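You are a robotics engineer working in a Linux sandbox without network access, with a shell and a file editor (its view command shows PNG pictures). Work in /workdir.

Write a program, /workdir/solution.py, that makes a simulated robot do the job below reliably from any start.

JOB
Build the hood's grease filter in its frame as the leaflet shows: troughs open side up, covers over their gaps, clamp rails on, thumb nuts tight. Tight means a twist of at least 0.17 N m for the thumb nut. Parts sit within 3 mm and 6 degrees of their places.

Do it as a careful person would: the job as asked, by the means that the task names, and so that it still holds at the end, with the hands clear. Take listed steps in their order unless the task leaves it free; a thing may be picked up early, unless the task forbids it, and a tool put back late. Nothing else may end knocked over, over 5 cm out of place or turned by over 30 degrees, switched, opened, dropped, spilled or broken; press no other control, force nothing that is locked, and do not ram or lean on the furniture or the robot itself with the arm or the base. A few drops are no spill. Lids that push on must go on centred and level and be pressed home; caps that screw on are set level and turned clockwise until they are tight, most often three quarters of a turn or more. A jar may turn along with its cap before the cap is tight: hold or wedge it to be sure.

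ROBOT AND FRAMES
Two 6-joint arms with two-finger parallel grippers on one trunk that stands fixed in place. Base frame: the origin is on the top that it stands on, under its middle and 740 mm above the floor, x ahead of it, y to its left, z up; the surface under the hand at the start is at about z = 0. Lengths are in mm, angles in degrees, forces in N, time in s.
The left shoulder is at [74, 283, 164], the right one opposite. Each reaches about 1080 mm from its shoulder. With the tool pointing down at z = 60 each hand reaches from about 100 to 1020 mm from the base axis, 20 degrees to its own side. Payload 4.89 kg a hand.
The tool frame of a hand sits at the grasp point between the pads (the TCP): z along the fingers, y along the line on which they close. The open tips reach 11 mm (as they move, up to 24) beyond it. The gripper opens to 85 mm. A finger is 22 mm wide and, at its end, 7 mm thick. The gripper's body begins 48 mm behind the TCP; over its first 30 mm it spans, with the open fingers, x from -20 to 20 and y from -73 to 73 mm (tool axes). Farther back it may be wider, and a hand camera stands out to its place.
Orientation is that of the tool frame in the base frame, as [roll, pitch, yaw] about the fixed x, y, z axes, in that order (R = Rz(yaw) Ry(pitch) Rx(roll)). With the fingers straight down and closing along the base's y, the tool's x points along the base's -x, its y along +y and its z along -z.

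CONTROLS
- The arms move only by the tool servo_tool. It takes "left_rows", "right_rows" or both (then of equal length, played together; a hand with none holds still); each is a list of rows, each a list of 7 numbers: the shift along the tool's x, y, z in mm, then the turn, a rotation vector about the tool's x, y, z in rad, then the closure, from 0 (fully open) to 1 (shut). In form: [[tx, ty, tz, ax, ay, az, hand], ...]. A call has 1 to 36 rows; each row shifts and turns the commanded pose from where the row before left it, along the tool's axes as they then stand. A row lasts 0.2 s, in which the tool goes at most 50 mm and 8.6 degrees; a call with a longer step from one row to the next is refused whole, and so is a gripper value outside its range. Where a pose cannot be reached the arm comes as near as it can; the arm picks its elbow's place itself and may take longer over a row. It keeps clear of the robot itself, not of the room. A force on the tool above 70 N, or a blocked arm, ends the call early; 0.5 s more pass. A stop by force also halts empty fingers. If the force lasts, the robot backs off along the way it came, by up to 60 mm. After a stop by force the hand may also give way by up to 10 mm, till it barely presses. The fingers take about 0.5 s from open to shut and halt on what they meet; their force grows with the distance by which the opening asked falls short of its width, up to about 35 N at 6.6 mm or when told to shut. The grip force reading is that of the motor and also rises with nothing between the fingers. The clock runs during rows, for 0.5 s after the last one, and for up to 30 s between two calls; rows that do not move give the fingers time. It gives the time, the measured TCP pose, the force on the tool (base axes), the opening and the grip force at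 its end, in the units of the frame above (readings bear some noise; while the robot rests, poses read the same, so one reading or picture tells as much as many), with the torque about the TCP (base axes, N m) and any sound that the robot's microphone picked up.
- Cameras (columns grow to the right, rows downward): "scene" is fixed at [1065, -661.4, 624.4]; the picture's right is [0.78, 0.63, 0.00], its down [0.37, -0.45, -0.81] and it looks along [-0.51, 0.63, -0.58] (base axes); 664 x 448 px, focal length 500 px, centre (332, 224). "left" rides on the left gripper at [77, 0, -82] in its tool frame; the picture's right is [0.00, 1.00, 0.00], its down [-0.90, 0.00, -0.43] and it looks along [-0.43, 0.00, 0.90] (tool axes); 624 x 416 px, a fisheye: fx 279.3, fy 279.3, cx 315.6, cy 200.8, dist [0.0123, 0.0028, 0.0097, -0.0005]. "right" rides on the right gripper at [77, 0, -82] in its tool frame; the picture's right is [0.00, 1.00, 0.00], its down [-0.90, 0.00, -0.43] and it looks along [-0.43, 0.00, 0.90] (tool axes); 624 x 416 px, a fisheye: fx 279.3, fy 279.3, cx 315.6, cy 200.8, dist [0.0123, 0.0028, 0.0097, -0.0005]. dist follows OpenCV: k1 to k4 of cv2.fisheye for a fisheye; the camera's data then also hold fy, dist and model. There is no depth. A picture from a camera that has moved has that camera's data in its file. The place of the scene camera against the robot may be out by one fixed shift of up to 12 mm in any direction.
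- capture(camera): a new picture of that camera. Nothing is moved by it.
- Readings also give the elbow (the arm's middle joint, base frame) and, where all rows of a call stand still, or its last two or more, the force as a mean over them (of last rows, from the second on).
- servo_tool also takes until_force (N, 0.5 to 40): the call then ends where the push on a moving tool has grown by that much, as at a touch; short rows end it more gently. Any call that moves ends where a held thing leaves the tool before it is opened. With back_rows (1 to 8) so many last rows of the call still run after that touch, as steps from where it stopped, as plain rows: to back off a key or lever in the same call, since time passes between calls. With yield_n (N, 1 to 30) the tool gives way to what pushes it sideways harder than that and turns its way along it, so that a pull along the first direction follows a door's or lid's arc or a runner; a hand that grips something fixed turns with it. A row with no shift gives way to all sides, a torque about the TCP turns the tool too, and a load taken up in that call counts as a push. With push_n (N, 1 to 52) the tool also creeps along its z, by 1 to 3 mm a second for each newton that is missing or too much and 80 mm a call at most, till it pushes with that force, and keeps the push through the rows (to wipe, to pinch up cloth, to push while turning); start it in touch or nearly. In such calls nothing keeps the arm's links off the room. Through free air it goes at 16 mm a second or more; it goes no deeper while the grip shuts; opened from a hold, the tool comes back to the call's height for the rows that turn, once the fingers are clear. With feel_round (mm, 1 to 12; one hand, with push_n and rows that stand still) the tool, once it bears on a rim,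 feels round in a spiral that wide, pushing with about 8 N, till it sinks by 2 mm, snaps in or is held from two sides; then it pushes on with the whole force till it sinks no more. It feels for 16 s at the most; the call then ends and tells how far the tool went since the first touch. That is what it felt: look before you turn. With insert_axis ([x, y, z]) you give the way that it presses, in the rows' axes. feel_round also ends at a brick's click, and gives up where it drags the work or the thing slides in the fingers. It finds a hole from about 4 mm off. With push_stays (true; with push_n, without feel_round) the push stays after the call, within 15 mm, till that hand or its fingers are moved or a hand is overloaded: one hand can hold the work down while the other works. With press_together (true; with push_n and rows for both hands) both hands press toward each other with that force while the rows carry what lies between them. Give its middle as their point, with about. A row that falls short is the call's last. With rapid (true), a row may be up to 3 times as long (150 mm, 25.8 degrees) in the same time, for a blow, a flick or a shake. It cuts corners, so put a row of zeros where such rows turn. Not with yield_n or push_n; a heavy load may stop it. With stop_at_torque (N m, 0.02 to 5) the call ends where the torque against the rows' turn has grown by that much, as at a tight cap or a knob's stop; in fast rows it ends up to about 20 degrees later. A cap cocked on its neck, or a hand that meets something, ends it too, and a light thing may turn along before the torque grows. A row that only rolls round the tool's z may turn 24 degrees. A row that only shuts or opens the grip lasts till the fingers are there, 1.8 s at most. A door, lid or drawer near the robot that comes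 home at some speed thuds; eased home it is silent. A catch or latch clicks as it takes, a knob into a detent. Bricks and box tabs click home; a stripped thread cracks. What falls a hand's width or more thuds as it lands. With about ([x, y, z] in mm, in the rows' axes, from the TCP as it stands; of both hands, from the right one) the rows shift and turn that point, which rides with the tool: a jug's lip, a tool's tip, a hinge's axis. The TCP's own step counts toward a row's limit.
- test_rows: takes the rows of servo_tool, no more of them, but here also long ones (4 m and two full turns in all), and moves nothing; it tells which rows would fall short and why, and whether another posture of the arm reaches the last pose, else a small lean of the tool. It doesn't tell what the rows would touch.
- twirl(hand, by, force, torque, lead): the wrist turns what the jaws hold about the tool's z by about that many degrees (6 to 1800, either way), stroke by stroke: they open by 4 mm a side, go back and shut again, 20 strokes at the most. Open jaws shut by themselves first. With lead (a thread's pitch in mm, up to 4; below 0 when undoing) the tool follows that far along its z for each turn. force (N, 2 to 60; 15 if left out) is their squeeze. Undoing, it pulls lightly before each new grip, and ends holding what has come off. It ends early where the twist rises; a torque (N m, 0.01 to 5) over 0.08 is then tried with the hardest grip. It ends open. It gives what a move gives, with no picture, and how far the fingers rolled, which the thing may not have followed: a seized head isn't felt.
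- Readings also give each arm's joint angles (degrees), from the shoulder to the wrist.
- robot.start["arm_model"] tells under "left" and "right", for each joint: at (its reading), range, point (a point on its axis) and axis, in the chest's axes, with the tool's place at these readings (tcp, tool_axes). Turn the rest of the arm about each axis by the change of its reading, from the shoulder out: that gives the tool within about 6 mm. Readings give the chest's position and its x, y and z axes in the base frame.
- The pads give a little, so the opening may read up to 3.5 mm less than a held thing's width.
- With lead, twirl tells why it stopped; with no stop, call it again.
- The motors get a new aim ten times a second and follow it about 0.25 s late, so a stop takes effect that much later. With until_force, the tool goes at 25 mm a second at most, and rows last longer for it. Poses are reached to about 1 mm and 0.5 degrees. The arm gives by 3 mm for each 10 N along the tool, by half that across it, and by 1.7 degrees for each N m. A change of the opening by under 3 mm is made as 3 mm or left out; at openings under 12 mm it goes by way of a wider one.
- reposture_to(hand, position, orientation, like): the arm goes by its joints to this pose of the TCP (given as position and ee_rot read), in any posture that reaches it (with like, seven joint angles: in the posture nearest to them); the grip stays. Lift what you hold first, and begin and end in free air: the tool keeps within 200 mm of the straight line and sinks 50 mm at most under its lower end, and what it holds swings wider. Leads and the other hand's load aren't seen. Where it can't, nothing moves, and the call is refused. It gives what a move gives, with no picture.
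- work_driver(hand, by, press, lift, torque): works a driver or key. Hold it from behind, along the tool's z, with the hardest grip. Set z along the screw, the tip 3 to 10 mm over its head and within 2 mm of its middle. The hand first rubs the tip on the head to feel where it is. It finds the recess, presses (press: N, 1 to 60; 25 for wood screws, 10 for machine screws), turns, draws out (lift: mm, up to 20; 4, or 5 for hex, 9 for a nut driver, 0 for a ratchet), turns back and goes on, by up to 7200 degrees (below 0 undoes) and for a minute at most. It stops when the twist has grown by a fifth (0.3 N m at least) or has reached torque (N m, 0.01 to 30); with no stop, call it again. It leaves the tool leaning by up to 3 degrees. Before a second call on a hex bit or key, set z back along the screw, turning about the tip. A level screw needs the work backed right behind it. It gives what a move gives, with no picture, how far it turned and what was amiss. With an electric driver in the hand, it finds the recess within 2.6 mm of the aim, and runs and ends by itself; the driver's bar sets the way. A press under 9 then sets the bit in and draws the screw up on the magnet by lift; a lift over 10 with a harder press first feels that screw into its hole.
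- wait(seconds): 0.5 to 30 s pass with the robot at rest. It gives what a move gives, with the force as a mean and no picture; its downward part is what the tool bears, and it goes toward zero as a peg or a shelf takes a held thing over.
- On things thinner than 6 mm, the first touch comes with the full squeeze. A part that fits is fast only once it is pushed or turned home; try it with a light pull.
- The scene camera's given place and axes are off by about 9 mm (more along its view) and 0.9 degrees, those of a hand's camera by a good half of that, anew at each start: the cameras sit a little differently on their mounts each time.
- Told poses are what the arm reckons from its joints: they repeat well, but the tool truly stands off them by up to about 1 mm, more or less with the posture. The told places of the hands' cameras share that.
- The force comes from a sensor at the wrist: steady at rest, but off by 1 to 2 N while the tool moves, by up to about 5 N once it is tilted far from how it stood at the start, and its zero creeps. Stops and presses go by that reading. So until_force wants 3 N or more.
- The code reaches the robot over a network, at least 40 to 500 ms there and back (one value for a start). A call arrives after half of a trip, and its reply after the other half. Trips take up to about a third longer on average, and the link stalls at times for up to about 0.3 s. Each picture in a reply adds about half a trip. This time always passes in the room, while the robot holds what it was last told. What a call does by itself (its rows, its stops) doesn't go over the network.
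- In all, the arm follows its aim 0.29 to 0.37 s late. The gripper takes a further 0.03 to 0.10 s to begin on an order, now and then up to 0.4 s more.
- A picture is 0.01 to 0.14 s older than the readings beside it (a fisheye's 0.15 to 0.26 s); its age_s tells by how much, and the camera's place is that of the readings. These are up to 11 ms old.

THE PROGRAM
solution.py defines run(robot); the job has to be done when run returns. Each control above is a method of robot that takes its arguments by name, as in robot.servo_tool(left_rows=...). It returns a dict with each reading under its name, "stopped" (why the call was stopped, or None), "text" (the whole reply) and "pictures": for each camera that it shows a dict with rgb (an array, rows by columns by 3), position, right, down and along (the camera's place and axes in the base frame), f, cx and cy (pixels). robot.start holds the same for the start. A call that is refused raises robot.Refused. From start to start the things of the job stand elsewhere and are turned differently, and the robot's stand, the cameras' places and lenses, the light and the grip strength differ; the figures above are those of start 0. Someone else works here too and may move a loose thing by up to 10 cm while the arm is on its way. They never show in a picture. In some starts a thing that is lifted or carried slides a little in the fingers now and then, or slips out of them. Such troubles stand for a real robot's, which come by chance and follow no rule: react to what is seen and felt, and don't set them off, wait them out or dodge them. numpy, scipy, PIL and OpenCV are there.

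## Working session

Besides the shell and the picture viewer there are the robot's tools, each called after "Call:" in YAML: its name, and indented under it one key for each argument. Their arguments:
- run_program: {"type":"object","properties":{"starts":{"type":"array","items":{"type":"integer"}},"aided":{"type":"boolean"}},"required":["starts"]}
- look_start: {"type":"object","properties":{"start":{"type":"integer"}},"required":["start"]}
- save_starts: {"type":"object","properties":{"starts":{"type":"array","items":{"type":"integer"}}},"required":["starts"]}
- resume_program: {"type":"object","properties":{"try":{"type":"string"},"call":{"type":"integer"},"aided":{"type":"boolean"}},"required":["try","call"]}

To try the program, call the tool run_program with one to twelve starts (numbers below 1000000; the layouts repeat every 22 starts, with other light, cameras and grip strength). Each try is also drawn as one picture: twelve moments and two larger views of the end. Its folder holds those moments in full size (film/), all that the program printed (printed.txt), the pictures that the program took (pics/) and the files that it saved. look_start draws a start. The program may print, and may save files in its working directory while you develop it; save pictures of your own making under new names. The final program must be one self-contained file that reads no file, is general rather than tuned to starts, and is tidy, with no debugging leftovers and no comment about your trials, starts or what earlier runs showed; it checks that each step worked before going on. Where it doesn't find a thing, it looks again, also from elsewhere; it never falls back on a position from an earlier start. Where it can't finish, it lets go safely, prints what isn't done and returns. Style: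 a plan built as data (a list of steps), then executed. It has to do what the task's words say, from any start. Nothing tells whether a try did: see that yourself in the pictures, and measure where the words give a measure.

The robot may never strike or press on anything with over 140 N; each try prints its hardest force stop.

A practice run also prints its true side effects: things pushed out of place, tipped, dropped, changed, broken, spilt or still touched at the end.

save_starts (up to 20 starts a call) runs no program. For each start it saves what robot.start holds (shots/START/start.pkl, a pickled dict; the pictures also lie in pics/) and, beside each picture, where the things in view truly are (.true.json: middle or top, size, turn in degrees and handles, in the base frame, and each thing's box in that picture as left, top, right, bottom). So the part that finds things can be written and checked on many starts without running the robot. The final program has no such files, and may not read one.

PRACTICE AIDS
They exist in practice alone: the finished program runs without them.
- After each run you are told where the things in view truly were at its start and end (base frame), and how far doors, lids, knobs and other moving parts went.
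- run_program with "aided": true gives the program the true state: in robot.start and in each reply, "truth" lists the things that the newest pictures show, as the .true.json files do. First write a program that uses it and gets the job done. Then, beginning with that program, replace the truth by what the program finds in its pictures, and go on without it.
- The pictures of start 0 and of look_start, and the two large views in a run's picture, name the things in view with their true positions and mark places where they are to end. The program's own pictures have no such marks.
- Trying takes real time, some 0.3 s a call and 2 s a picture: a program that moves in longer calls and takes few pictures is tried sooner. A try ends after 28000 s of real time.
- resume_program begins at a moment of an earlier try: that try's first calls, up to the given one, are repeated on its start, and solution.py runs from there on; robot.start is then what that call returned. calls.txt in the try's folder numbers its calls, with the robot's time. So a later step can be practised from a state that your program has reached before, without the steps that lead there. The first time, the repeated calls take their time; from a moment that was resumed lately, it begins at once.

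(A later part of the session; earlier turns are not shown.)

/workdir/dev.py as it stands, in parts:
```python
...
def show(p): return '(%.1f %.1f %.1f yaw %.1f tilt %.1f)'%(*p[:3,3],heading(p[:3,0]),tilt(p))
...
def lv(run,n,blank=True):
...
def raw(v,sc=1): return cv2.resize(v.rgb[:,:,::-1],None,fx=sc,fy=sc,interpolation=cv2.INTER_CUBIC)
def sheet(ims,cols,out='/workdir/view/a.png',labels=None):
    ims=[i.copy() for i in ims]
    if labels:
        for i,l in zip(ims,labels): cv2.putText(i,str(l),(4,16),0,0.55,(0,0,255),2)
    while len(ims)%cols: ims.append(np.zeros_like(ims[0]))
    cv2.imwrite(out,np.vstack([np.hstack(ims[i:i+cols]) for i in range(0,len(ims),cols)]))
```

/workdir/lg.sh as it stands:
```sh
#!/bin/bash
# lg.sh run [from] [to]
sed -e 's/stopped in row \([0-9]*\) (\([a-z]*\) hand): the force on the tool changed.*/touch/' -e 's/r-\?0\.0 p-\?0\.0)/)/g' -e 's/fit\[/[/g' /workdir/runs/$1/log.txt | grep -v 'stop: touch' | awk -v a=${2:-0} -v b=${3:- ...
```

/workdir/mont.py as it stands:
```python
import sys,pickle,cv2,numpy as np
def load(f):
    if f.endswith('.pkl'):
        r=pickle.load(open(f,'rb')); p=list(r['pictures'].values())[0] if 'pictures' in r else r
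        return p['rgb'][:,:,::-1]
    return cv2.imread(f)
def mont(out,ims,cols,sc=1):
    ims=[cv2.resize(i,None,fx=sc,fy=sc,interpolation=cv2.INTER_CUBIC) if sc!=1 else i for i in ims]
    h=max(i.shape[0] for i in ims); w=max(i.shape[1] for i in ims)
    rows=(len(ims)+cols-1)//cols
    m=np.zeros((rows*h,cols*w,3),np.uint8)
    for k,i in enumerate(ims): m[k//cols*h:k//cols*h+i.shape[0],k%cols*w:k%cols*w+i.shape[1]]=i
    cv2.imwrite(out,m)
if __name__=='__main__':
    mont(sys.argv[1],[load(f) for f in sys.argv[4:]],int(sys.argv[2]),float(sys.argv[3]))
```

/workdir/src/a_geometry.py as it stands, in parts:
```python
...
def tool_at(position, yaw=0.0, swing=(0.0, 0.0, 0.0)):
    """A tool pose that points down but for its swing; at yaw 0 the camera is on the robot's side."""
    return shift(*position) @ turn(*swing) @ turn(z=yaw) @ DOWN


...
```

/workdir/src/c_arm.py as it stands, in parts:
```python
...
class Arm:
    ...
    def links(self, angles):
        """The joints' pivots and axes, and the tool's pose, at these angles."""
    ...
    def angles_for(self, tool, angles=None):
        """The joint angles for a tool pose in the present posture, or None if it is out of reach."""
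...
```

View /workdir/view/a.png

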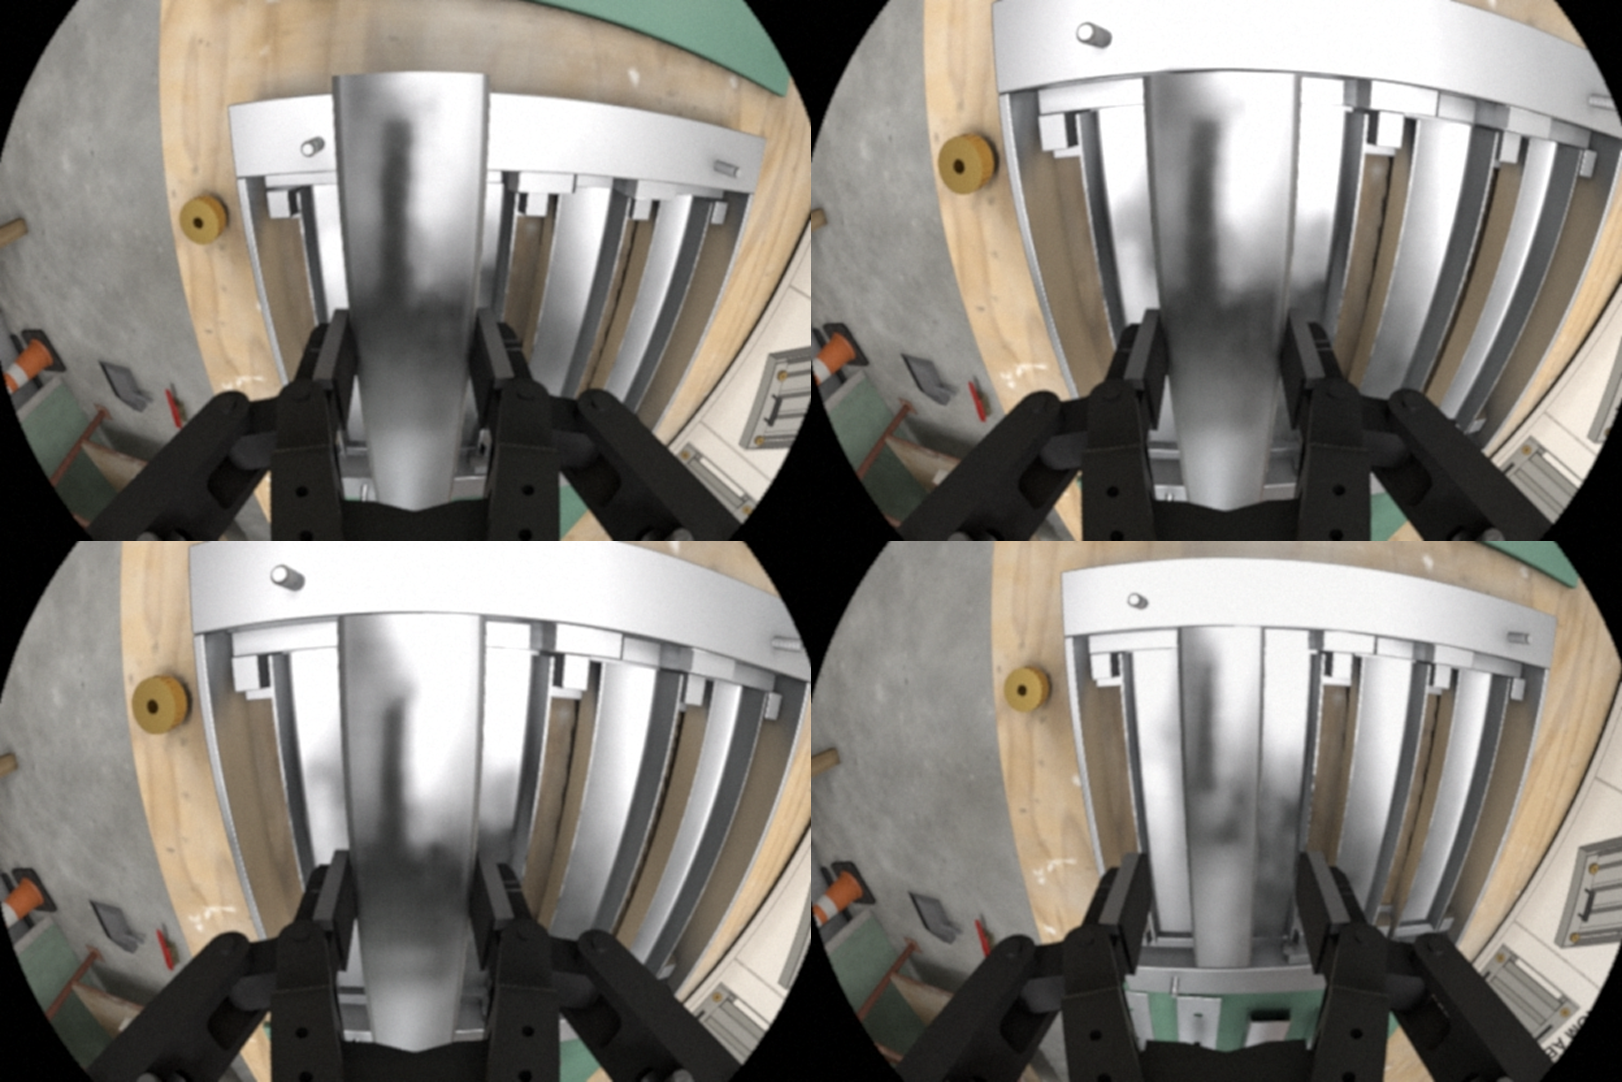

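```bash
cd /workdir && ./lg.sh 011_start94 | grep -v ' frame ' | cut -c1-175 | sed -n '1,4p;8,200p' | grep -v -E ' (held|pre|grip) ' | head -50; echo; ./lg.sh 011_start97 | cut -c1-175 | sed -n '1,3p;38,95p' | grep -v -E ' (grip) '
```

```text
c7 p3 t11 survey (436.1 17.9 0.0 y-0.2 ) (277.5 44.0 -2.6 y89.8 r-0.1 p0.2) (1.0 2.9 2.1 y-0.3 r0.3 p-0.1)
c7 p3 t11 DONE survey by the left hand
c14 p6 t28 survey (438.2 17.0 0.0 y-0.3 ) (268.5 47.7 -0.1 y89.8 r-0.1 p0.1) (-0.2 5.8 -7.9 y-0.2 r-0.0 p-0.2)
c14 p6 t28 DONE survey by the right hand
c31 p11 t60 set 1.45 [0.3, 0.6, 0.1] [-0.02, -0.08, 0.03]
c36 p12 t66 bar [0.72 0.70 0.72] (428.6 -72.9 3.0 y179.7 ) (-9.4 -90.1 2.9 y179.9 )
c53 p15 t89 set 8.89 [-0.7, 0.1, 1.1] [-0.08, 0.06, 0.02]
c60 p16 t99 set 7.27 [0.0, 0.3, 1.8] [-0.1, 0.06, 0.02]
c66 p17 t107 set 5.57 [-0.1, 0.1, 1.0] [-0.02, 0.1, 0.02]
c71 p18 t115 set 1.24 [0.7, -0.2, 1.0] [0.05, 0.12, 0.0]
c76 p19 t121 bar [0.75 0.64 0.73] (443.5 -72.8 12.4 y179.4 r-1.6 p4.1) (5.5 -90.0 12.3 y179.6 r-1.6 p4.1)
c91 p22 t142 set -0.67 [-1.1, 0.3, -0.4] [-0.01, -0.23, 0.02]
c96 p23 t148 bar [0.68 0.70 0.68] (435.8 -73.1 1.6 y-179.8 ) (-2.0 -90.3 1.4 y-179.6 )
c96 p23 t148 DONE trough 1
c99 p24 t154 bar [0.73 0.71 0.73] (363.0 -421.4 6.6 y84.7 ) (-73.1 -438.9 6.5 y85.0 )
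c115 p27 t179 set -1.96 [-0.8, 0.3, -0.4] [-0.08, -0.03, 0.02]
c120 p28 t185 bar [0.80 0.75 0.80] (438.5 -12.4 -1.1 y-180.0 r-4.9 p1.6) (0.3 -29.6 -1.5 y-179.8 r-4.9 p1.6)
c135 p31 t207 set 2.31 [-0.9, 0.5, -0.5] [-0.05, -0.12, 0.06]
c140 p32 t213 bar [0.86 0.65 0.84] (440.2 -14.1 3.7 y179.7 r4.2 p2.7) (1.9 -30.9 3.3 y179.9 r4.2 p2.7)
c157 p35 t236 set -2.56 [-0.8, 1.0, 2.0] [-0.11, 0.1, 0.14]
c162 p36 t242 bar [0.80 0.84 0.81] (437.6 -13.8 2.5 y179.7 ) (-0.7 -30.6 2.2 y180.0 )
c162 p36 t242 DONE trough 2
c165 p37 t247 bar [0.78 0.71 0.77] (501.6 -312.8 6.6 y94.2 ) (64.6 -329.4 6.3 y94.5 )
c181 p40 t272 set -2.00 [0.1, -0.3, 1.8] [0.14, 0.19, 0.02]
c186 p41 t278 bar [0.73 0.80 0.74] (436.6 46.3 3.8 y179.7 ) (-2.1 29.3 3.3 y179.9 )
c186 p41 t278 DONE trough 3
c189 p42 t283 bar [0.88 0.70 0.85] (567.3 -307.7 5.5 y94.2 r3.0 p0.8) (130.0 -324.2 5.0 y94.5 r3.0 p0.8)
c203 p45 t305 set -2.32 [-0.8, -1.0, -0.6] [0.04, -0.15, -0.05]
c208 p46 t311 bar [0.76 0.69 0.75] (437.9 107.4 2.5 y179.9 ) (-0.8 90.4 1.9 y-179.9 )
c208 p46 t311 DONE trough 4
c211 p47 t318 scan cover(372.0 314.3 10.0 y90.0 r-0.1 p-0.1)1.00 cover(437.3 314.2 10.1 y89.9 r-0.0 p0.1)1.00 cover(502.6 314.2 9.7 y89.8 r0.1 p0.1)1.00 cover(433.3 121.6 7.5 
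c213 p48 t321 bar [0.41 1.00 0.59] (436.8 127.0 14.4 y-0.2 ) (0.4 109.4 14.1 y0.0 )
c215 p49 t324 TROUBLE the cover is not where it was
c219 p50 t329 scan cover(459.6 -63.1 34.9 y179.9 r0.0 p0.1)0.87 clamp(656.8 271.7 7.6 y73.8 r0.1 p-0.2)0.85 cover(564.4 259.9 8.3 y90.0 )0.73 cover(470.0 81.4 9.7 y-0.4 r-0.0 
c221 p51 t333 bar [0.75 0.97 0.81] (448.8 -70.7 32.1 y180.0 ) (13.1 -88.5 32.0 y-179.7 )
c222 p51 t335   stop: stopped in row 3 (left hand): the arm was blocked; the commanded pose is now the measured one
c222 p51 t335 TROUBLE the left arm fell short of [425. -71.  78.]: stopped in row 3 (left hand): the arm was blocked; the commanded pose is now the measured one
c224 p52 t338 scan cover(459.6 -62.8 34.7 y179.9 r-0.0 p0.1)0.86 clamp(657.1 272.2 7.3 y73.7 r0.0 p-0.2)0.84 cover(438.8 -98.7 6.5 y179.7 r-0.4 p-0.2)0.73 cover(470.0 83.5 9.8
c225 p52 t342   stop: stopped in row 7 (left hand): the arm was blocked; the commanded pose is now the measured one
c225 p52 t342 TROUBLE the left arm fell short of [415. -99. 109.]: stopped in row 7 (left hand): the arm was blocked; the commanded pose is now the measured one
c228 p53 t345 scan cover(459.9 -50.7 35.6 y-0.3 r-0.4 p0.2)0.86 clamp(657.0 271.9 7.4 y73.7 r0.2 p-0.1)0.85 cover(438.4 -71.4 8.7 y-0.1 r-0.2 p0.0)0.83 cover(460.7 102.0 35.2 
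c230 p54 t349 bar [0.77 0.87 0.79] (451.1 107.1 30.9 y-0.0 ) (14.3 89.6 30.9 y0.3 )
c238 p55 t360 TROUBLE the cover is not well in the fingers
c241 p56 t364 scan cover(459.7 -63.2 35.0 y-0.0 r0.0 p-0.1)0.89 clamp(656.7 271.7 7.4 y73.7 r0.1 p-0.1)0.82 cover(460.9 101.8 35.2 y-0.0 r0.1 p-0.2)0.77 cover(470.0 83.4 10.2 
c243 p57 t368 scan cover(372.1 314.1 10.2 y90.0 r-0.1 p-0.1)1.00 cover(437.4 314.0 10.2 y89.8 r0.0 p-0.1)1.00 cover(502.8 314.0 9.7 y89.9 r0.1 p-0.0)1.00 cover(436.6 58.9 20.9
c245 p58 t371 bar [0.52 1.00 0.60] (434.9 53.0 16.2 y179.6 ) (-1.6 35.1 16.2 y179.8 )
c247 p59 t374 TROUBLE the cover is not where it was
c251 p60 t379 scan cover(438.2 -71.4 8.7 y179.9 r0.2 p-0.1)0.97 cover(459.6 -50.7 35.8 y-0.2 r-0.5 p0.1)0.88 clamp(656.8 271.9 7.5 y73.8 r0.1 p-0.2)0.85 cover(460.4 98.7 35.1 
c252 p60 t383   stop: stopped in row 8 (left hand): the arm was blocked; the commanded pose is now the measured one
c252 p60 t383 TROUBLE the left arm fell short of [414. -71. 111.]: stopped in row 8 (left hand): the arm was blocked; the commanded pose is now the measured one

c7 p3 t11 survey (484.9 11.4 0.0 y90.4 ) (276.5 99.3 -0.7 y91.5 r1.2 p0.7) (-0.3 4.1 -6.2 y-0.4 r0.5 p-0.0)
c7 p3 t11 DONE survey by the left hand
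c14 p6 t27 survey (486.3 10.7 0.0 y90.0 ) (278.9 -4.3 -1.0 y90.3 r0.3 p-0.4) (-5.2 -0.1 -0.7 y-0.3 r0.1 p-0.4)
c85 p23 t126 pre [0.60 0.59 0.60] (3.3 0.6 -0.0 y-0.2 )
c93 p24 t135 held [0.53 0.57 0.54] (2.3 -0.0 -0.0 y-0.0 r-0.0 p0.3)
c93 p24 t135 frame [0.87 0.76 0.80] (-0.0 0.2 -0.2 y0.0 )
c95 p25 t137 held [0.56 0.31 0.54] (1.8 -0.0 0.0 y-0.0 r-0.0 p0.9)
c95 p25 t137 frame [0.85 0.68 0.73] (1.0 -0.0 0.4 y-0.0 )
c99 p25 t143 set 14.60 [0.5, -0.2, 0.3] [-0.09, 0.05, -0.03]
c102 p26 t145 held [0.35 0.77 0.40] (-5.4 0.0 -6.0 y-0.0 r0.0 p2.5)
c102 p26 t145 frame [0.87 0.71 0.75] (5.0 -0.4 -0.1 y-0.4 )
c106 p26 t152 set 8.88 [0.0, 0.4, 2.0] [-0.2, -0.07, -0.02]
c109 p27 t154 held [0.67 0.65 0.67] (0.5 -0.0 -3.0 y-0.0 r0.0 p6.6)
c109 p27 t154 frame [0.84 0.73 0.76] (-0.1 -0.1 -0.0 y0.0 )
c113 p27 t161 set 4.35 [0.4, 0.7, 0.9] [-0.19, 0.0, -0.02]
c116 p28 t163 held [0.63 0.53 0.62] (2.1 0.0 0.1 y0.0 r0.0 p7.4)
c116 p28 t163 frame [0.88 0.78 0.81] (-0.1 0.1 -0.1 y0.0 )
c120 p28 t170 set 1.89 [0.2, 0.3, 1.1] [-0.04, 0.06, -0.04]
c125 p29 t176 frame [0.80 0.73 0.75] (-1.4 0.1 -0.2 y-0.0 )
c125 p29 t176 bar [0.72 0.36 0.68] (456.0 29.2 11.6 y-91.4 r-3.2 p3.2) (12.4 30.3 11.2 y179.0 r-3.2 p3.2)
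c128 p30 t179 pre [0.60 0.11 0.56] (0.1 0.2 0.0 y-0.0 )
c128 p30 t179 TROUBLE the trough is not where it was
c131 p31 t184 scan troug(566.6 22.8 26.3 y89.6 r0.4 p-0.1)0.72 troug(510.1 25.3 30.4 y89.9 r0.6 p-0.0)0.65 troug(454.4 -66.6 28.9 y0.0 r10.4 p0.3)0.60 troug(584.9 20.9 33.0 y8
c133 p32 t189 frame [0.83 0.73 0.75] (-0.1 -0.1 0.2 y-0.2 )
c133 p32 t189 bar [0.87 0.55 0.78] (571.6 15.6 20.0 y89.4 r16.4 p-0.1) (-0.2 -85.5 19.9 y-0.1 r16.4 p-0.1)
c135 p33 t192 pre [0.21 0.58 0.28] (-0.0 1.1 0.0 y-0.9 )
c135 p33 t192 TROUBLE the trough is not where it was
c138 p34 t197 scan troug(510.0 24.4 30.3 y89.8 r0.6 p-0.1)0.66 troug(454.2 -67.4 28.6 y-179.9 r-10.3 p-0.3)0.63 troug(565.2 20.4 29.7 y89.6 r0.5 p-0.0)0.62 troug(537.2 13.2 26
c140 p35 t202 scan troug(377.1 -310.0 7.9 y87.3 r0.1 p-0.1)0.76
c142 p36 t206 bar [0.88 0.71 0.85] (376.3 -310.7 5.4 y87.2 r-4.0 p-0.3) (-327.4 107.7 5.4 y-2.5 r-4.0 p-0.3)
c144 p37 t208 pre [0.78 0.50 0.75] (-0.5 0.4 -0.0 y-0.0 )
c149 p38 t215 held [0.50 0.57 0.51] (-0.1 -0.0 0.0 y-0.0 r-0.0 p0.7)
c149 p38 t215 frame [0.84 0.77 0.79] (0.4 -0.4 0.2 y-0.1 )
c151 p39 t218 held [0.52 0.77 0.54] (-1.2 0.0 0.0 y0.0 r0.0 p2.8)
c151 p39 t218 frame [0.84 0.68 0.73] (0.6 0.3 0.3 y0.0 )
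c154 p39 t222 set 23.91 [-0.1, -0.3, 1.0] [-0.01, -0.01, -0.03]
c157 p40 t224 held [0.46 0.74 0.49] (-0.2 -0.0 0.0 y-0.0 r-0.0 p5.2)
c157 p40 t224 frame [0.82 0.70 0.73] (-0.4 0.0 -0.0 y-0.0 )
c161 p40 t230 set 23.84 [0.6, -0.3, 0.8] [-0.08, 0.05, -0.05]
c164 p41 t232 held [0.54 0.76 0.57] (-0.2 0.0 -3.2 y0.0 r0.0 p8.8)
c164 p41 t232 frame [0.84 0.78 0.80] (0.1 -0.2 0.1 y-0.0 )
c168 p41 t238 set 20.03 [0.3, -0.1, 0.9] [0.16, 0.06, -0.01]
c171 p42 t240 held [0.75 0.44 0.72] (-1.2 0.0 2.9 y0.0 r0.0 p9.9)
c171 p42 t240 frame [0.88 0.80 0.82] (-0.0 -0.1 0.0 y0.0 )
c175 p42 t246 set 23.13 [1.1, 0.2, 1.1] [0.14, 0.08, -0.1]
c178 p43 t248 held [0.47 0.65 0.49] (0.6 0.0 -0.1 y0.0 r0.0 p5.2)
c178 p43 t248 frame [0.85 0.79 0.80] (0.2 -0.0 -0.0 y0.0 )
c181 p43 t253 set 23.48 [0.4, 0.6, -2.1] [-0.14, 0.01, -0.06]
c184 p44 t255 held [0.53 0.50 0.52] (0.4 0.0 0.0 y0.0 r0.0 p3.0)
c184 p44 t255 frame [0.84 0.82 0.82] (0.3 -0.0 -0.3 y0.0 )
c186 p44 t258 set 23.52 [1.2, 1.4, -0.3] [-0.31, 0.02, -0.1]
c189 p45 t260 held [0.56 0.47 0.55] (1.2 0.0 0.0 y-0.0 r-0.0 p3.7)
c189 p45 t260 frame [0.86 0.82 0.83] (-0.3 0.1 0.1 y0.0 )
c192 p45 t265 set 23.74 [0.4, 1.4, -2.2] [-0.25, 0.03, -0.11]
c193 p45 t266 TROUBLE the trough does not go into its seat
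c202 p46 t280 scan troug(511.0 23.3 26.8 y89.9 r0.5 p-0.1)0.68 troug(575.2 21.0 30.4 y89.5 r7.0 p-0.1)0.62 troug(535.3 17.4 32.0 y89.5 r15.1 p0.2)0.61 troug(453.9 -67.0 27.9 y
c204 p47 t285 scan troug(377.3 -312.5 8.0 y86.7 r0.1 p-0.0)0.81
c206 p48 t286 scan
c208 p49 t288 scan troug(376.7 -311.4 7.7 y86.8 r0.2 p-0.0)0.80 troug(229.5 -65.2 9.6 y99.7 r-9.8 p-0.8)0.57
```

```bash
cd /workdir && ls runs/011_start94/film; sed -n '219,226p' runs/011_start94/calls.txt | cut -c1-300; python3 - <<'E'
from dev import *
fs=sorted(glob.glob('runs/011_start94/film/*'))
ims=[cv2.imread(f) for f in fs if f.endswith('png') or f.endswith('jpg')]
print([i.shape for i in ims])
sheet([cv2.resize(i,(664,448)) for i in ims[-6:]],3,labels=[os.path.basename(f) for f in fs[-6:]])
E
```

```text
00_0s.png
01_35s.png
02_53s.png
03_77s.png
04_100s.png
05_121s.png
06_154s.png
07_182s.png
08_227s.png
09_283s.png
10_333s.png
11_406s.png
219 329.2 s capture
220 332.9 s servo_tool
221 333.1 s capture
222 335.4 s servo_tool
223 337.5 s servo_tool
224 337.7 s capture
225 341.9 s servo_tool
226 344.0 s servo_tool
[(400, 640, 3), (400, 640, 3), (400, 640, 3), (400, 640, 3), (400, 640, 3), (400, 640, 3), (400, 640, 3), (400, 640, 3), (400, 640, 3), (400, 640, 3), (400, 640, 3), (400, 640, 3)]
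```

View /workdir/view/a.png

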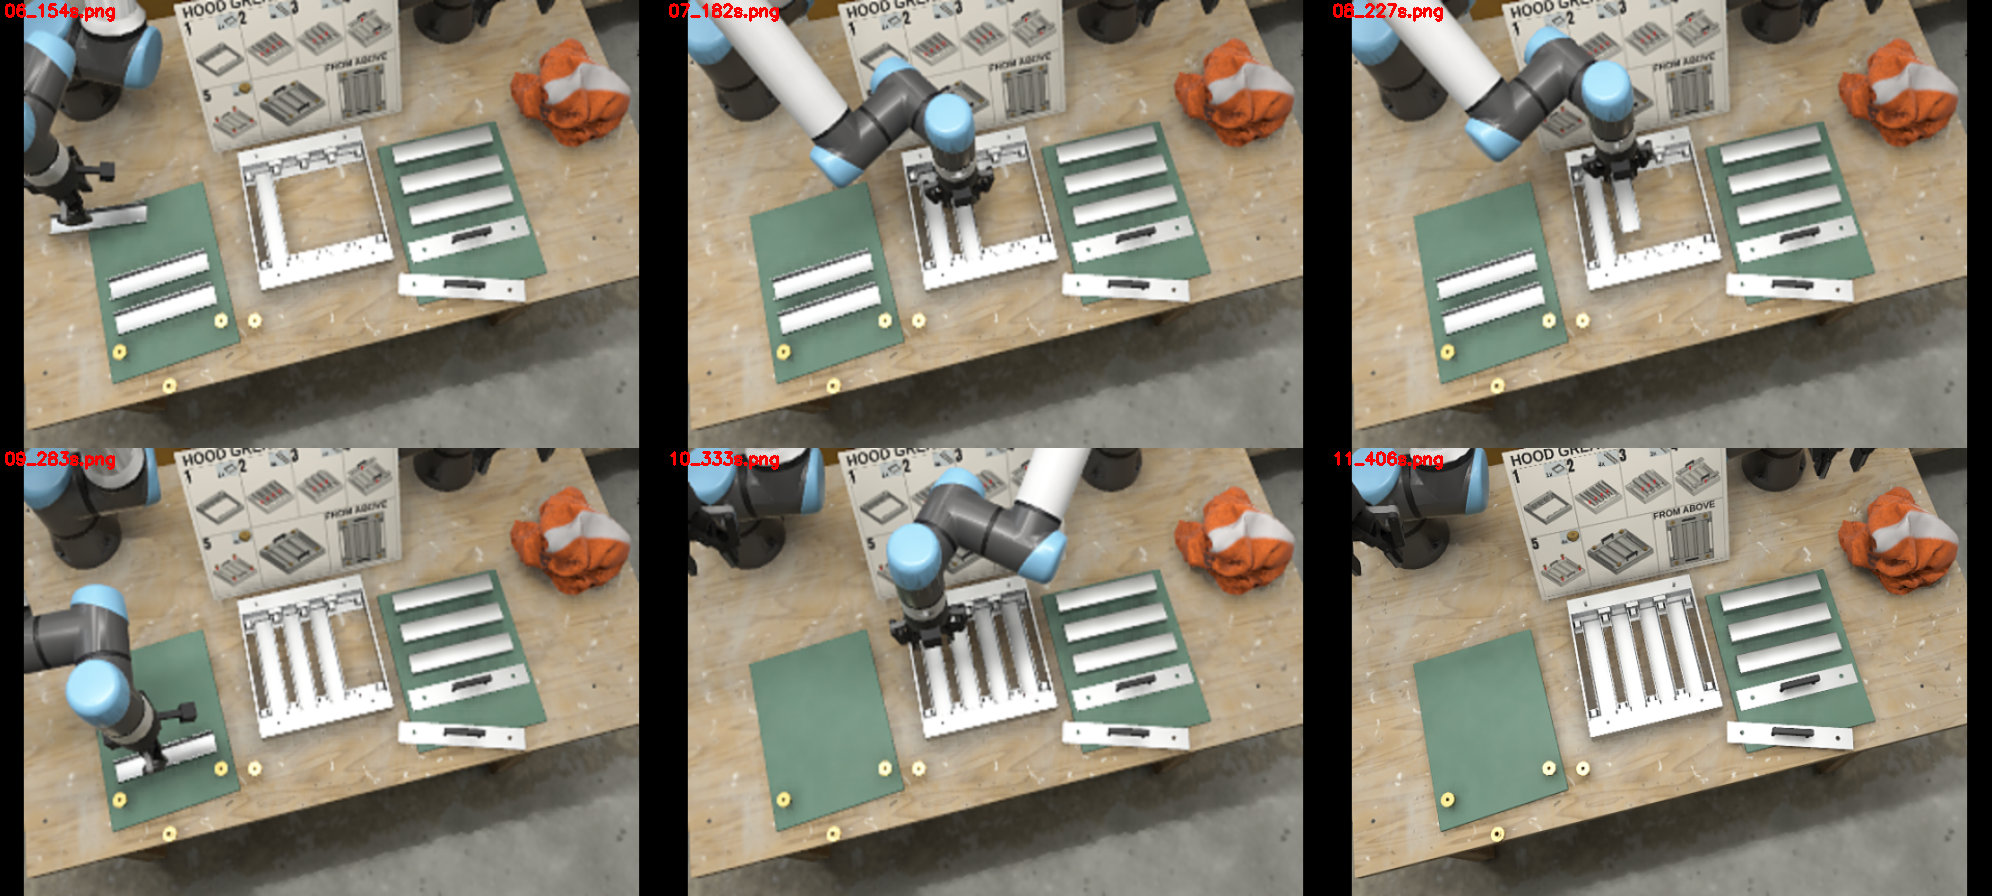

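```bash
cd /workdir && cat > t4.py <<'E'
from dev import *
class R: pass
r=R(); r.start=pickle.load(open('shots/6/start.pkl','rb')); A=Arm(r,'left',r.start)
for p in ((425,-71,107),(425,-71,78),(415,-99,109),(414,-71,111),(450,-125,76),(438,-42,41),(400,100,60),(400,330,450),(371,300,35)):
    q=A.angles_for(tool_at(p,0)); piv=A.links(q)[0]; print(p,q.round(0),piv[:4].round(0).tolist())
v=lv('011_start94',51); print(show(v.d['tool']))
ims=[cv2.imread(f'shots/{s}/pics/000_scene.png') for s in (6,3,16,0)]
sheet([cv2.resize(i,None,fx=1.3,fy=1.3) for i in ims],2,labels=(6,3,16,0))
E
python3 t4.py
```

```text
(425, -71, 107) [ 41.  23.  99. 122.  90.  41.] [[60.0, 420.0, 164.0], [-30.0, 315.0, 164.0], [179.0, 308.0, 556.0], [432.0, 91.0, 349.0]]
(425, -71, 78) [ 41.  25. 101. 126.  90.  41.] [[60.0, 420.0, 164.0], [-30.0, 315.0, 164.0], [191.0, 298.0, 550.0], [432.0, 90.0, 320.0]]
(415, -99, 109) [ 43.  25.  96. 121.  90.  43.] [[60.0, 420.0, 164.0], [-35.0, 320.0, 164.0], [184.0, 294.0, 551.0], [429.0, 62.0, 351.0]]
(414, -71, 111) [ 41.  22. 100. 122.  90.  41.] [[60.0, 420.0, 164.0], [-31.0, 316.0, 164.0], [172.0, 312.0, 559.0], [423.0, 91.0, 353.0]]
(450, -125, 76) [ 43.  32.  90. 122.  90.  43.] [[60.0, 420.0, 164.0], [-34.0, 319.0, 164.0], [219.0, 263.0, 525.0], [463.0, 36.0, 318.0]]
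(438, -42, 41) [ 38.  27. 105. 132.  90.  38.] [[60.0, 420.0, 164.0], [-24.0, 311.0, 164.0], [206.0, 298.0, 544.0], [437.0, 120.0, 283.0]]
(400, 100, 60) [ 27.  10. 126. 136.  90.  27.] [[60.0, 420.0, 164.0], [-2.0, 297.0, 164.0], [123.0, 381.0, 583.0], [367.0, 258.0, 302.0]]
(400, 330, 450) [ -8. -20.  91.  71.  90.  -8.] [[60.0, 420.0, 164.0], [78.0, 283.0, 164.0], [-83.0, 394.0, 564.0], [284.0, 443.0, 692.0]]
(371, 300, 35) [ -3.  -5. 147. 142.  90.  -3.] [[60.0, 420.0, 164.0], [66.0, 282.0, 164.0], [27.0, 412.0, 588.0], [265.0, 422.0, 277.0]]
(434.9 -63.3 137.1 yaw 180.0 tilt 179.8)
```

View /workdir/view/a.png

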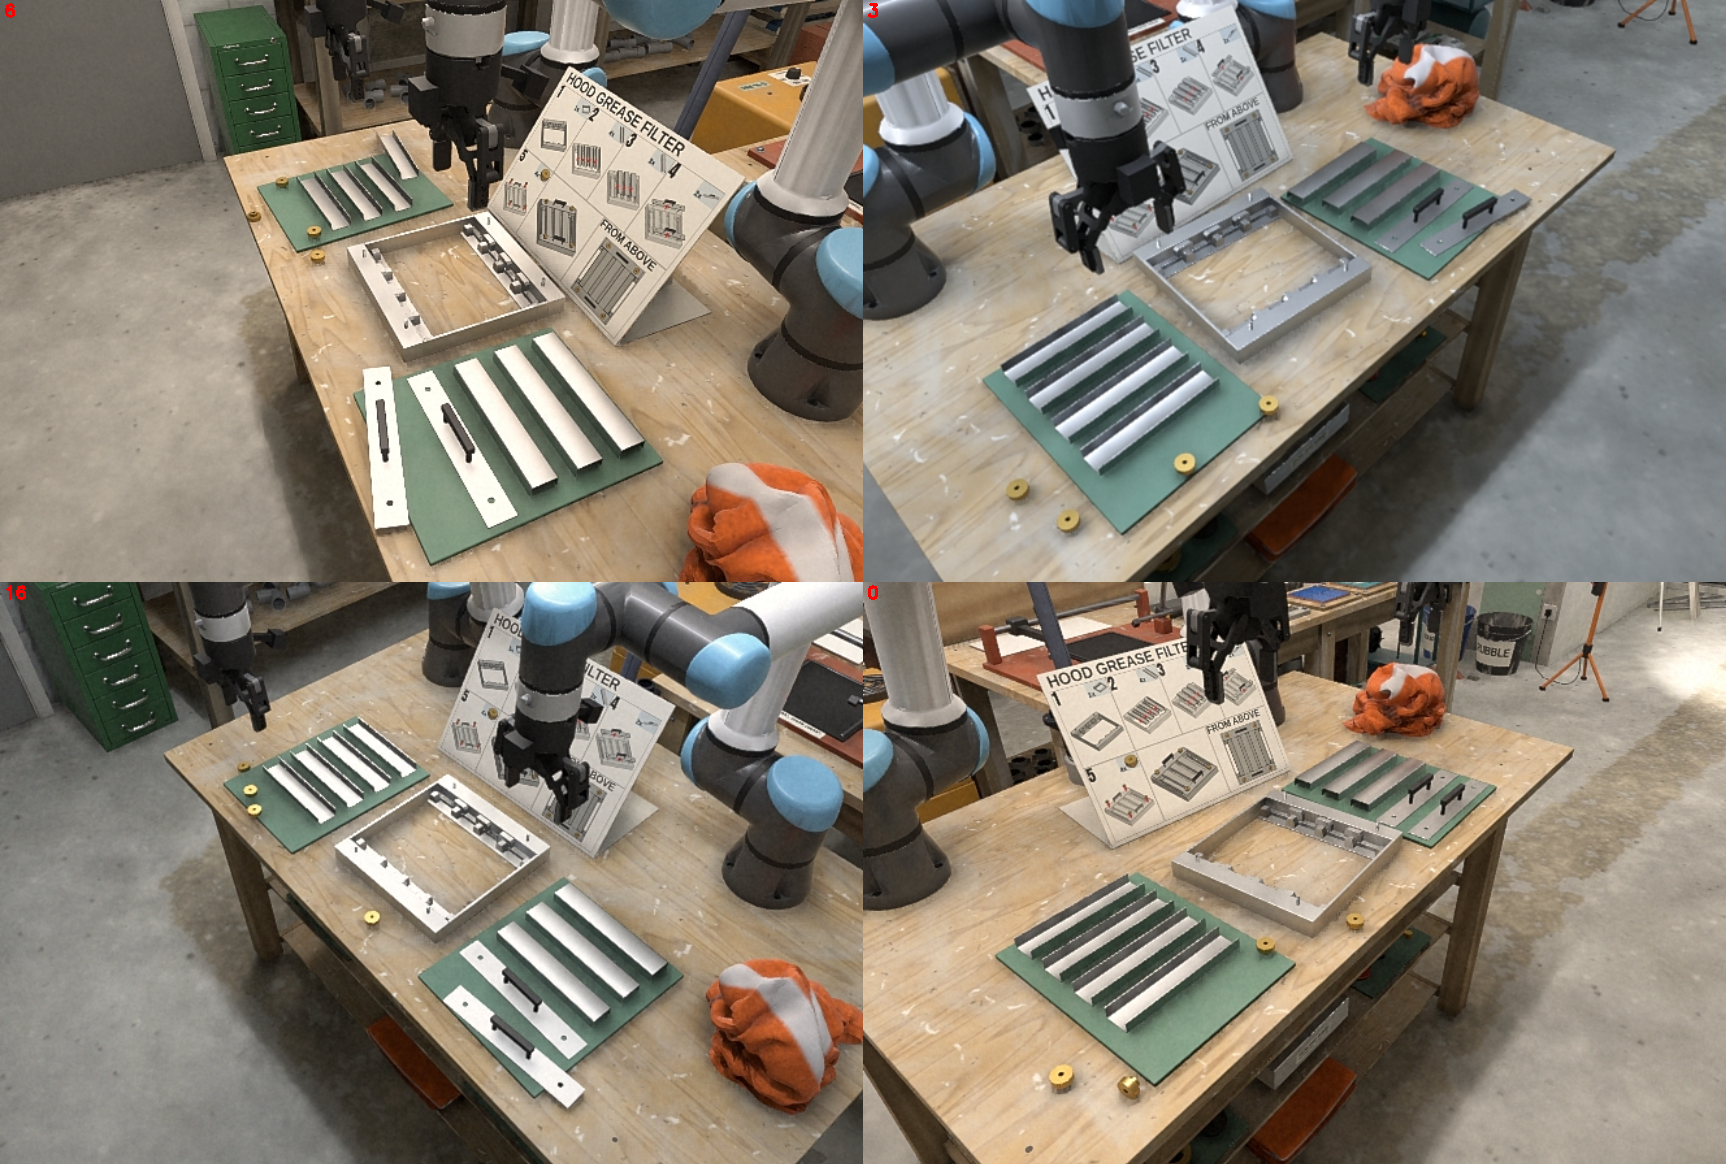

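```bash
cd /workdir && python3 - <<'E'
from dev import *
vs=[lv('011_start94',3),lv('011_start94',6),lv('011_start88',3),lv('011_start91',3)]
sheet([cv2.rotate(raw(v,1.4),cv2.ROTATE_180) for v in vs],2)
for v in vs: print(show(v.pose))
E
```

```text
(469.5 18.9 381.8 yaw -89.8 tilt 154.6)
(474.1 17.9 381.9 yaw -90.1 tilt 154.4)
(545.2 15.6 381.6 yaw -89.9 tilt 154.4)
(485.4 1.5 382.7 yaw -90.0 tilt 154.6)
```

View /workdir/view/a.png

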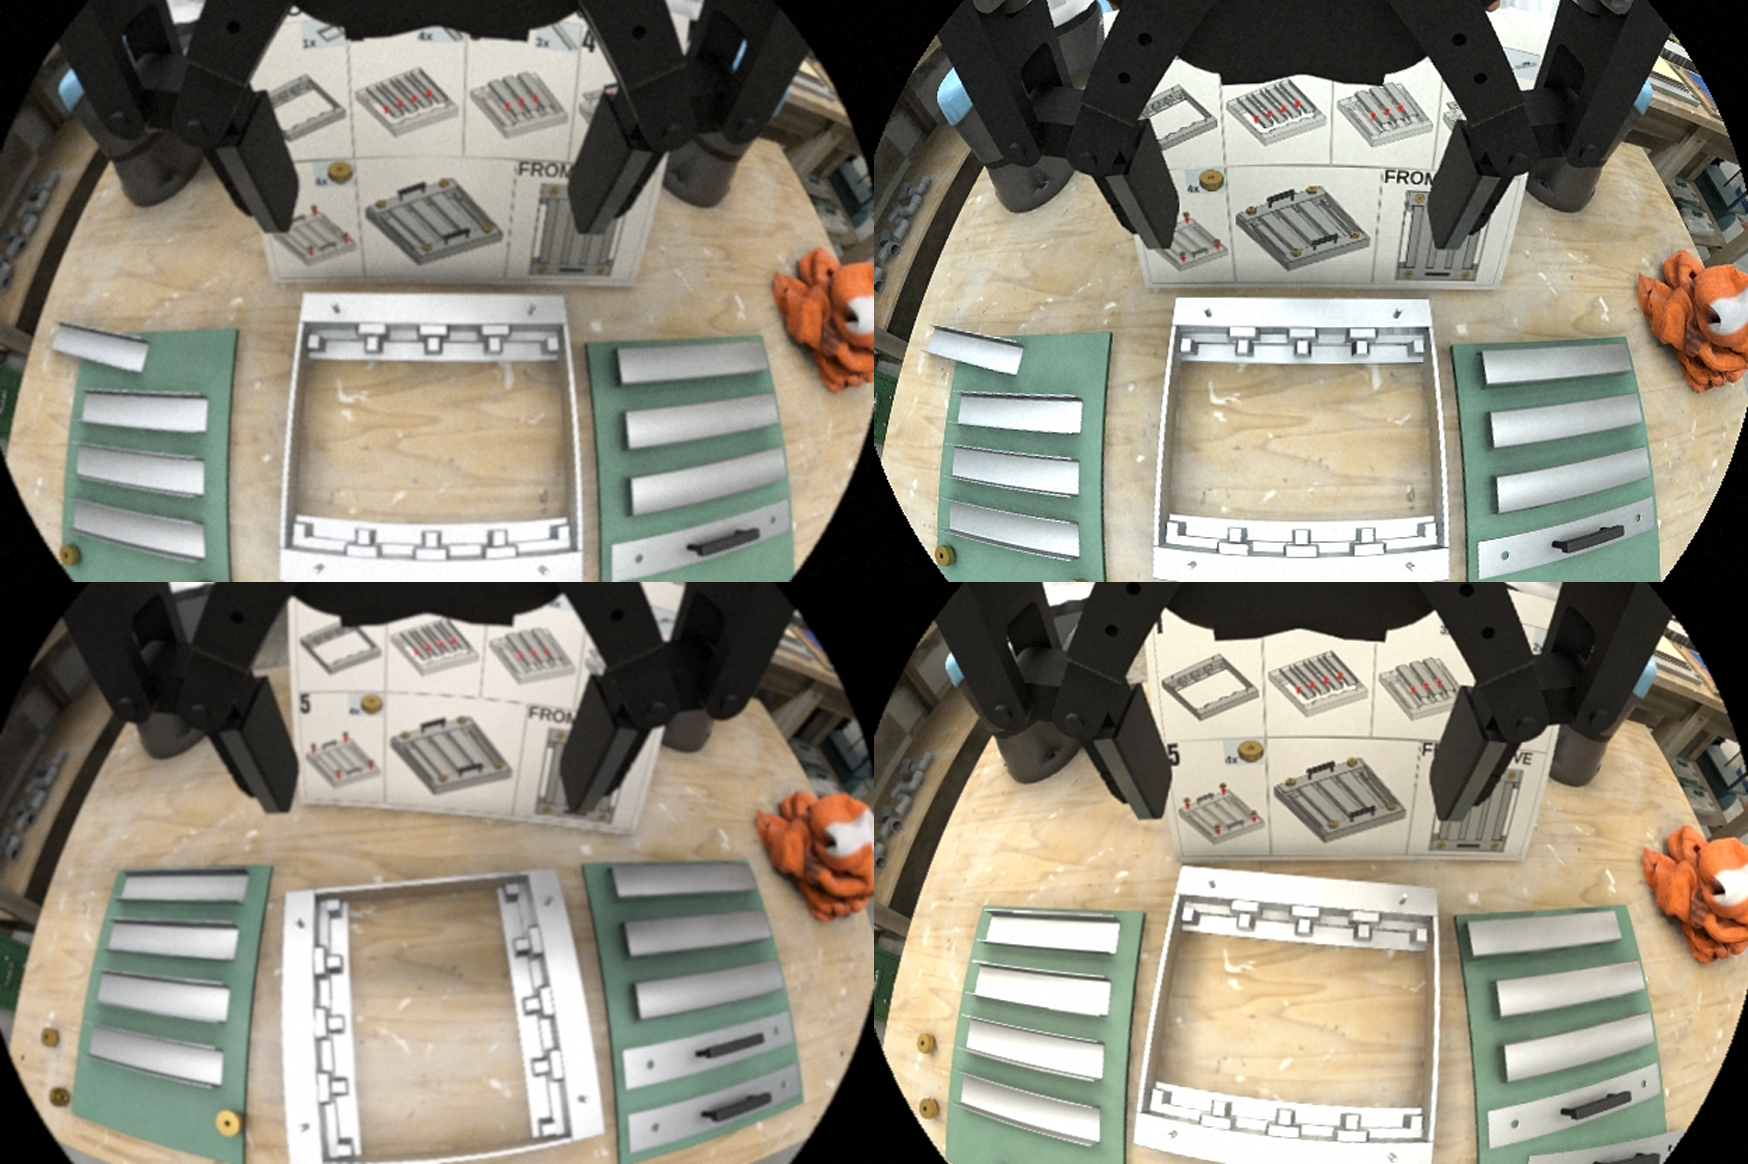

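View /workdir/runs/011_start94/film.png

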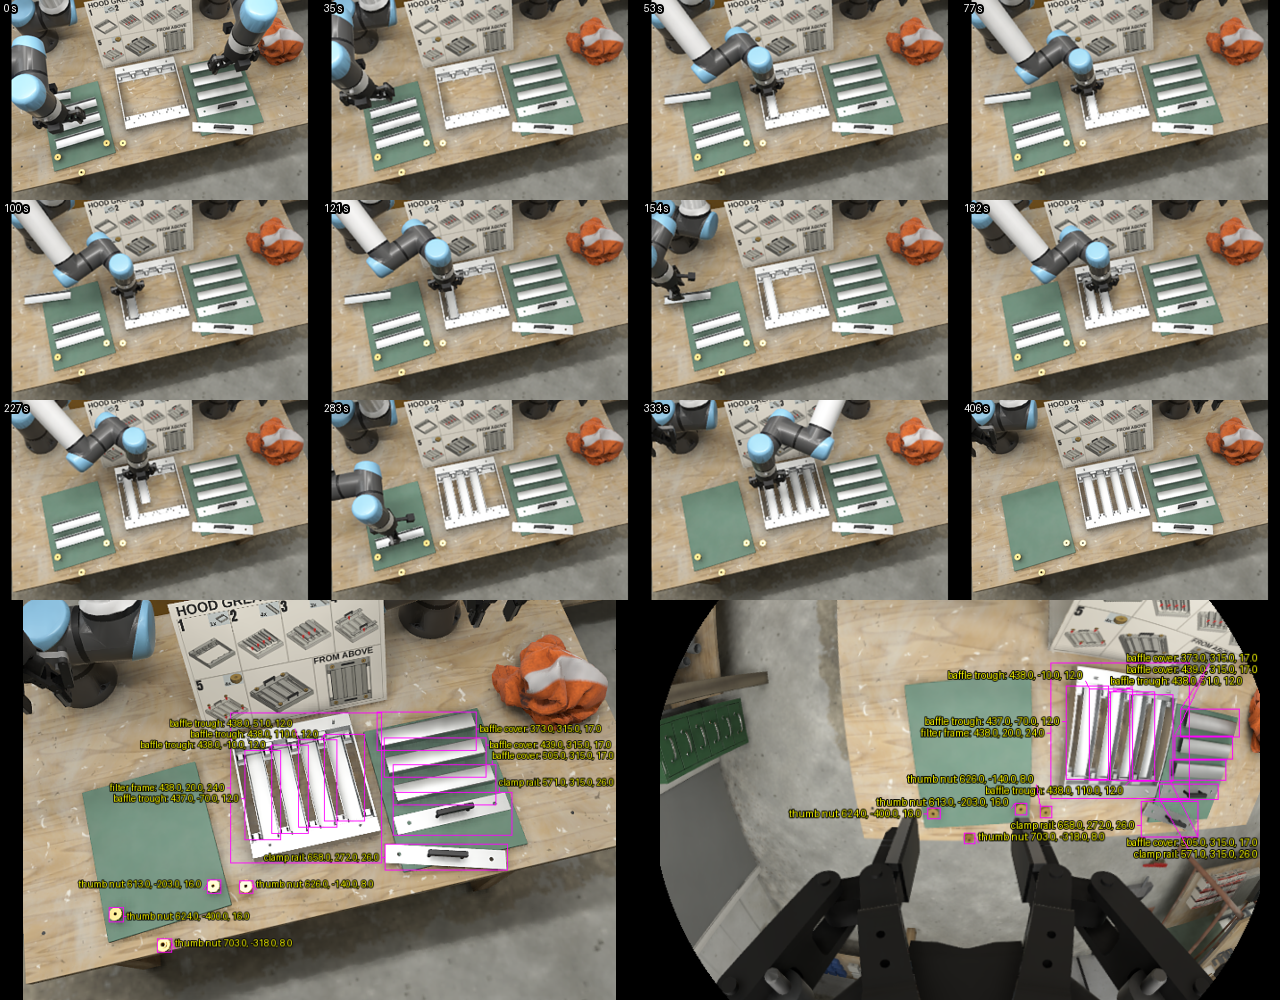

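```bash
cd /workdir && python3 - <<'E'
from dev import *
ims=[]
for s in range(22):
    j=json.load(open(f'shots/{s}/pics/000_scene.json')); print(s,np.round(j['position']),end='; ')
sel=(0,1,2,4,5,8,9,11,12,21,19,17)
ims=[cv2.imread(f'shots/{s}/pics/000_scene.png')[:230] for s in sel]
sheet(ims,3,labels=sel)
E
```

```text
0 [1065. -661.  624.]; 1 [1032.  419.  835.]; 2 [1176. -998.  795.]; 3 [1074. -549.  762.]; 4 [ 920. -717.  674.]; 5 [889. 786. 692.]; 6 [808. 742. 708.]; 7 [1092. -860.  940.]; 8 [1030.  872. 1089.]; 9 [1061.  506.  739.]; 10 [ 1212. -1122.   378.]; 11 [910. 661. 829.]; 12 [1168.  851. 1003.]; 13 [1105. -570.  738.]; 14 [1256. -869.  826.]; 15 [1056.  478.  815.]; 16 [1091.  765. 1083.]; 17 [ 952. -689.  734.]; 18 [ 780.   50. 1080.]; 19 [1071.  463.  772.]; 20 [1326. -762.  970.]; 21 [ 961. -666.  720.]; 
```

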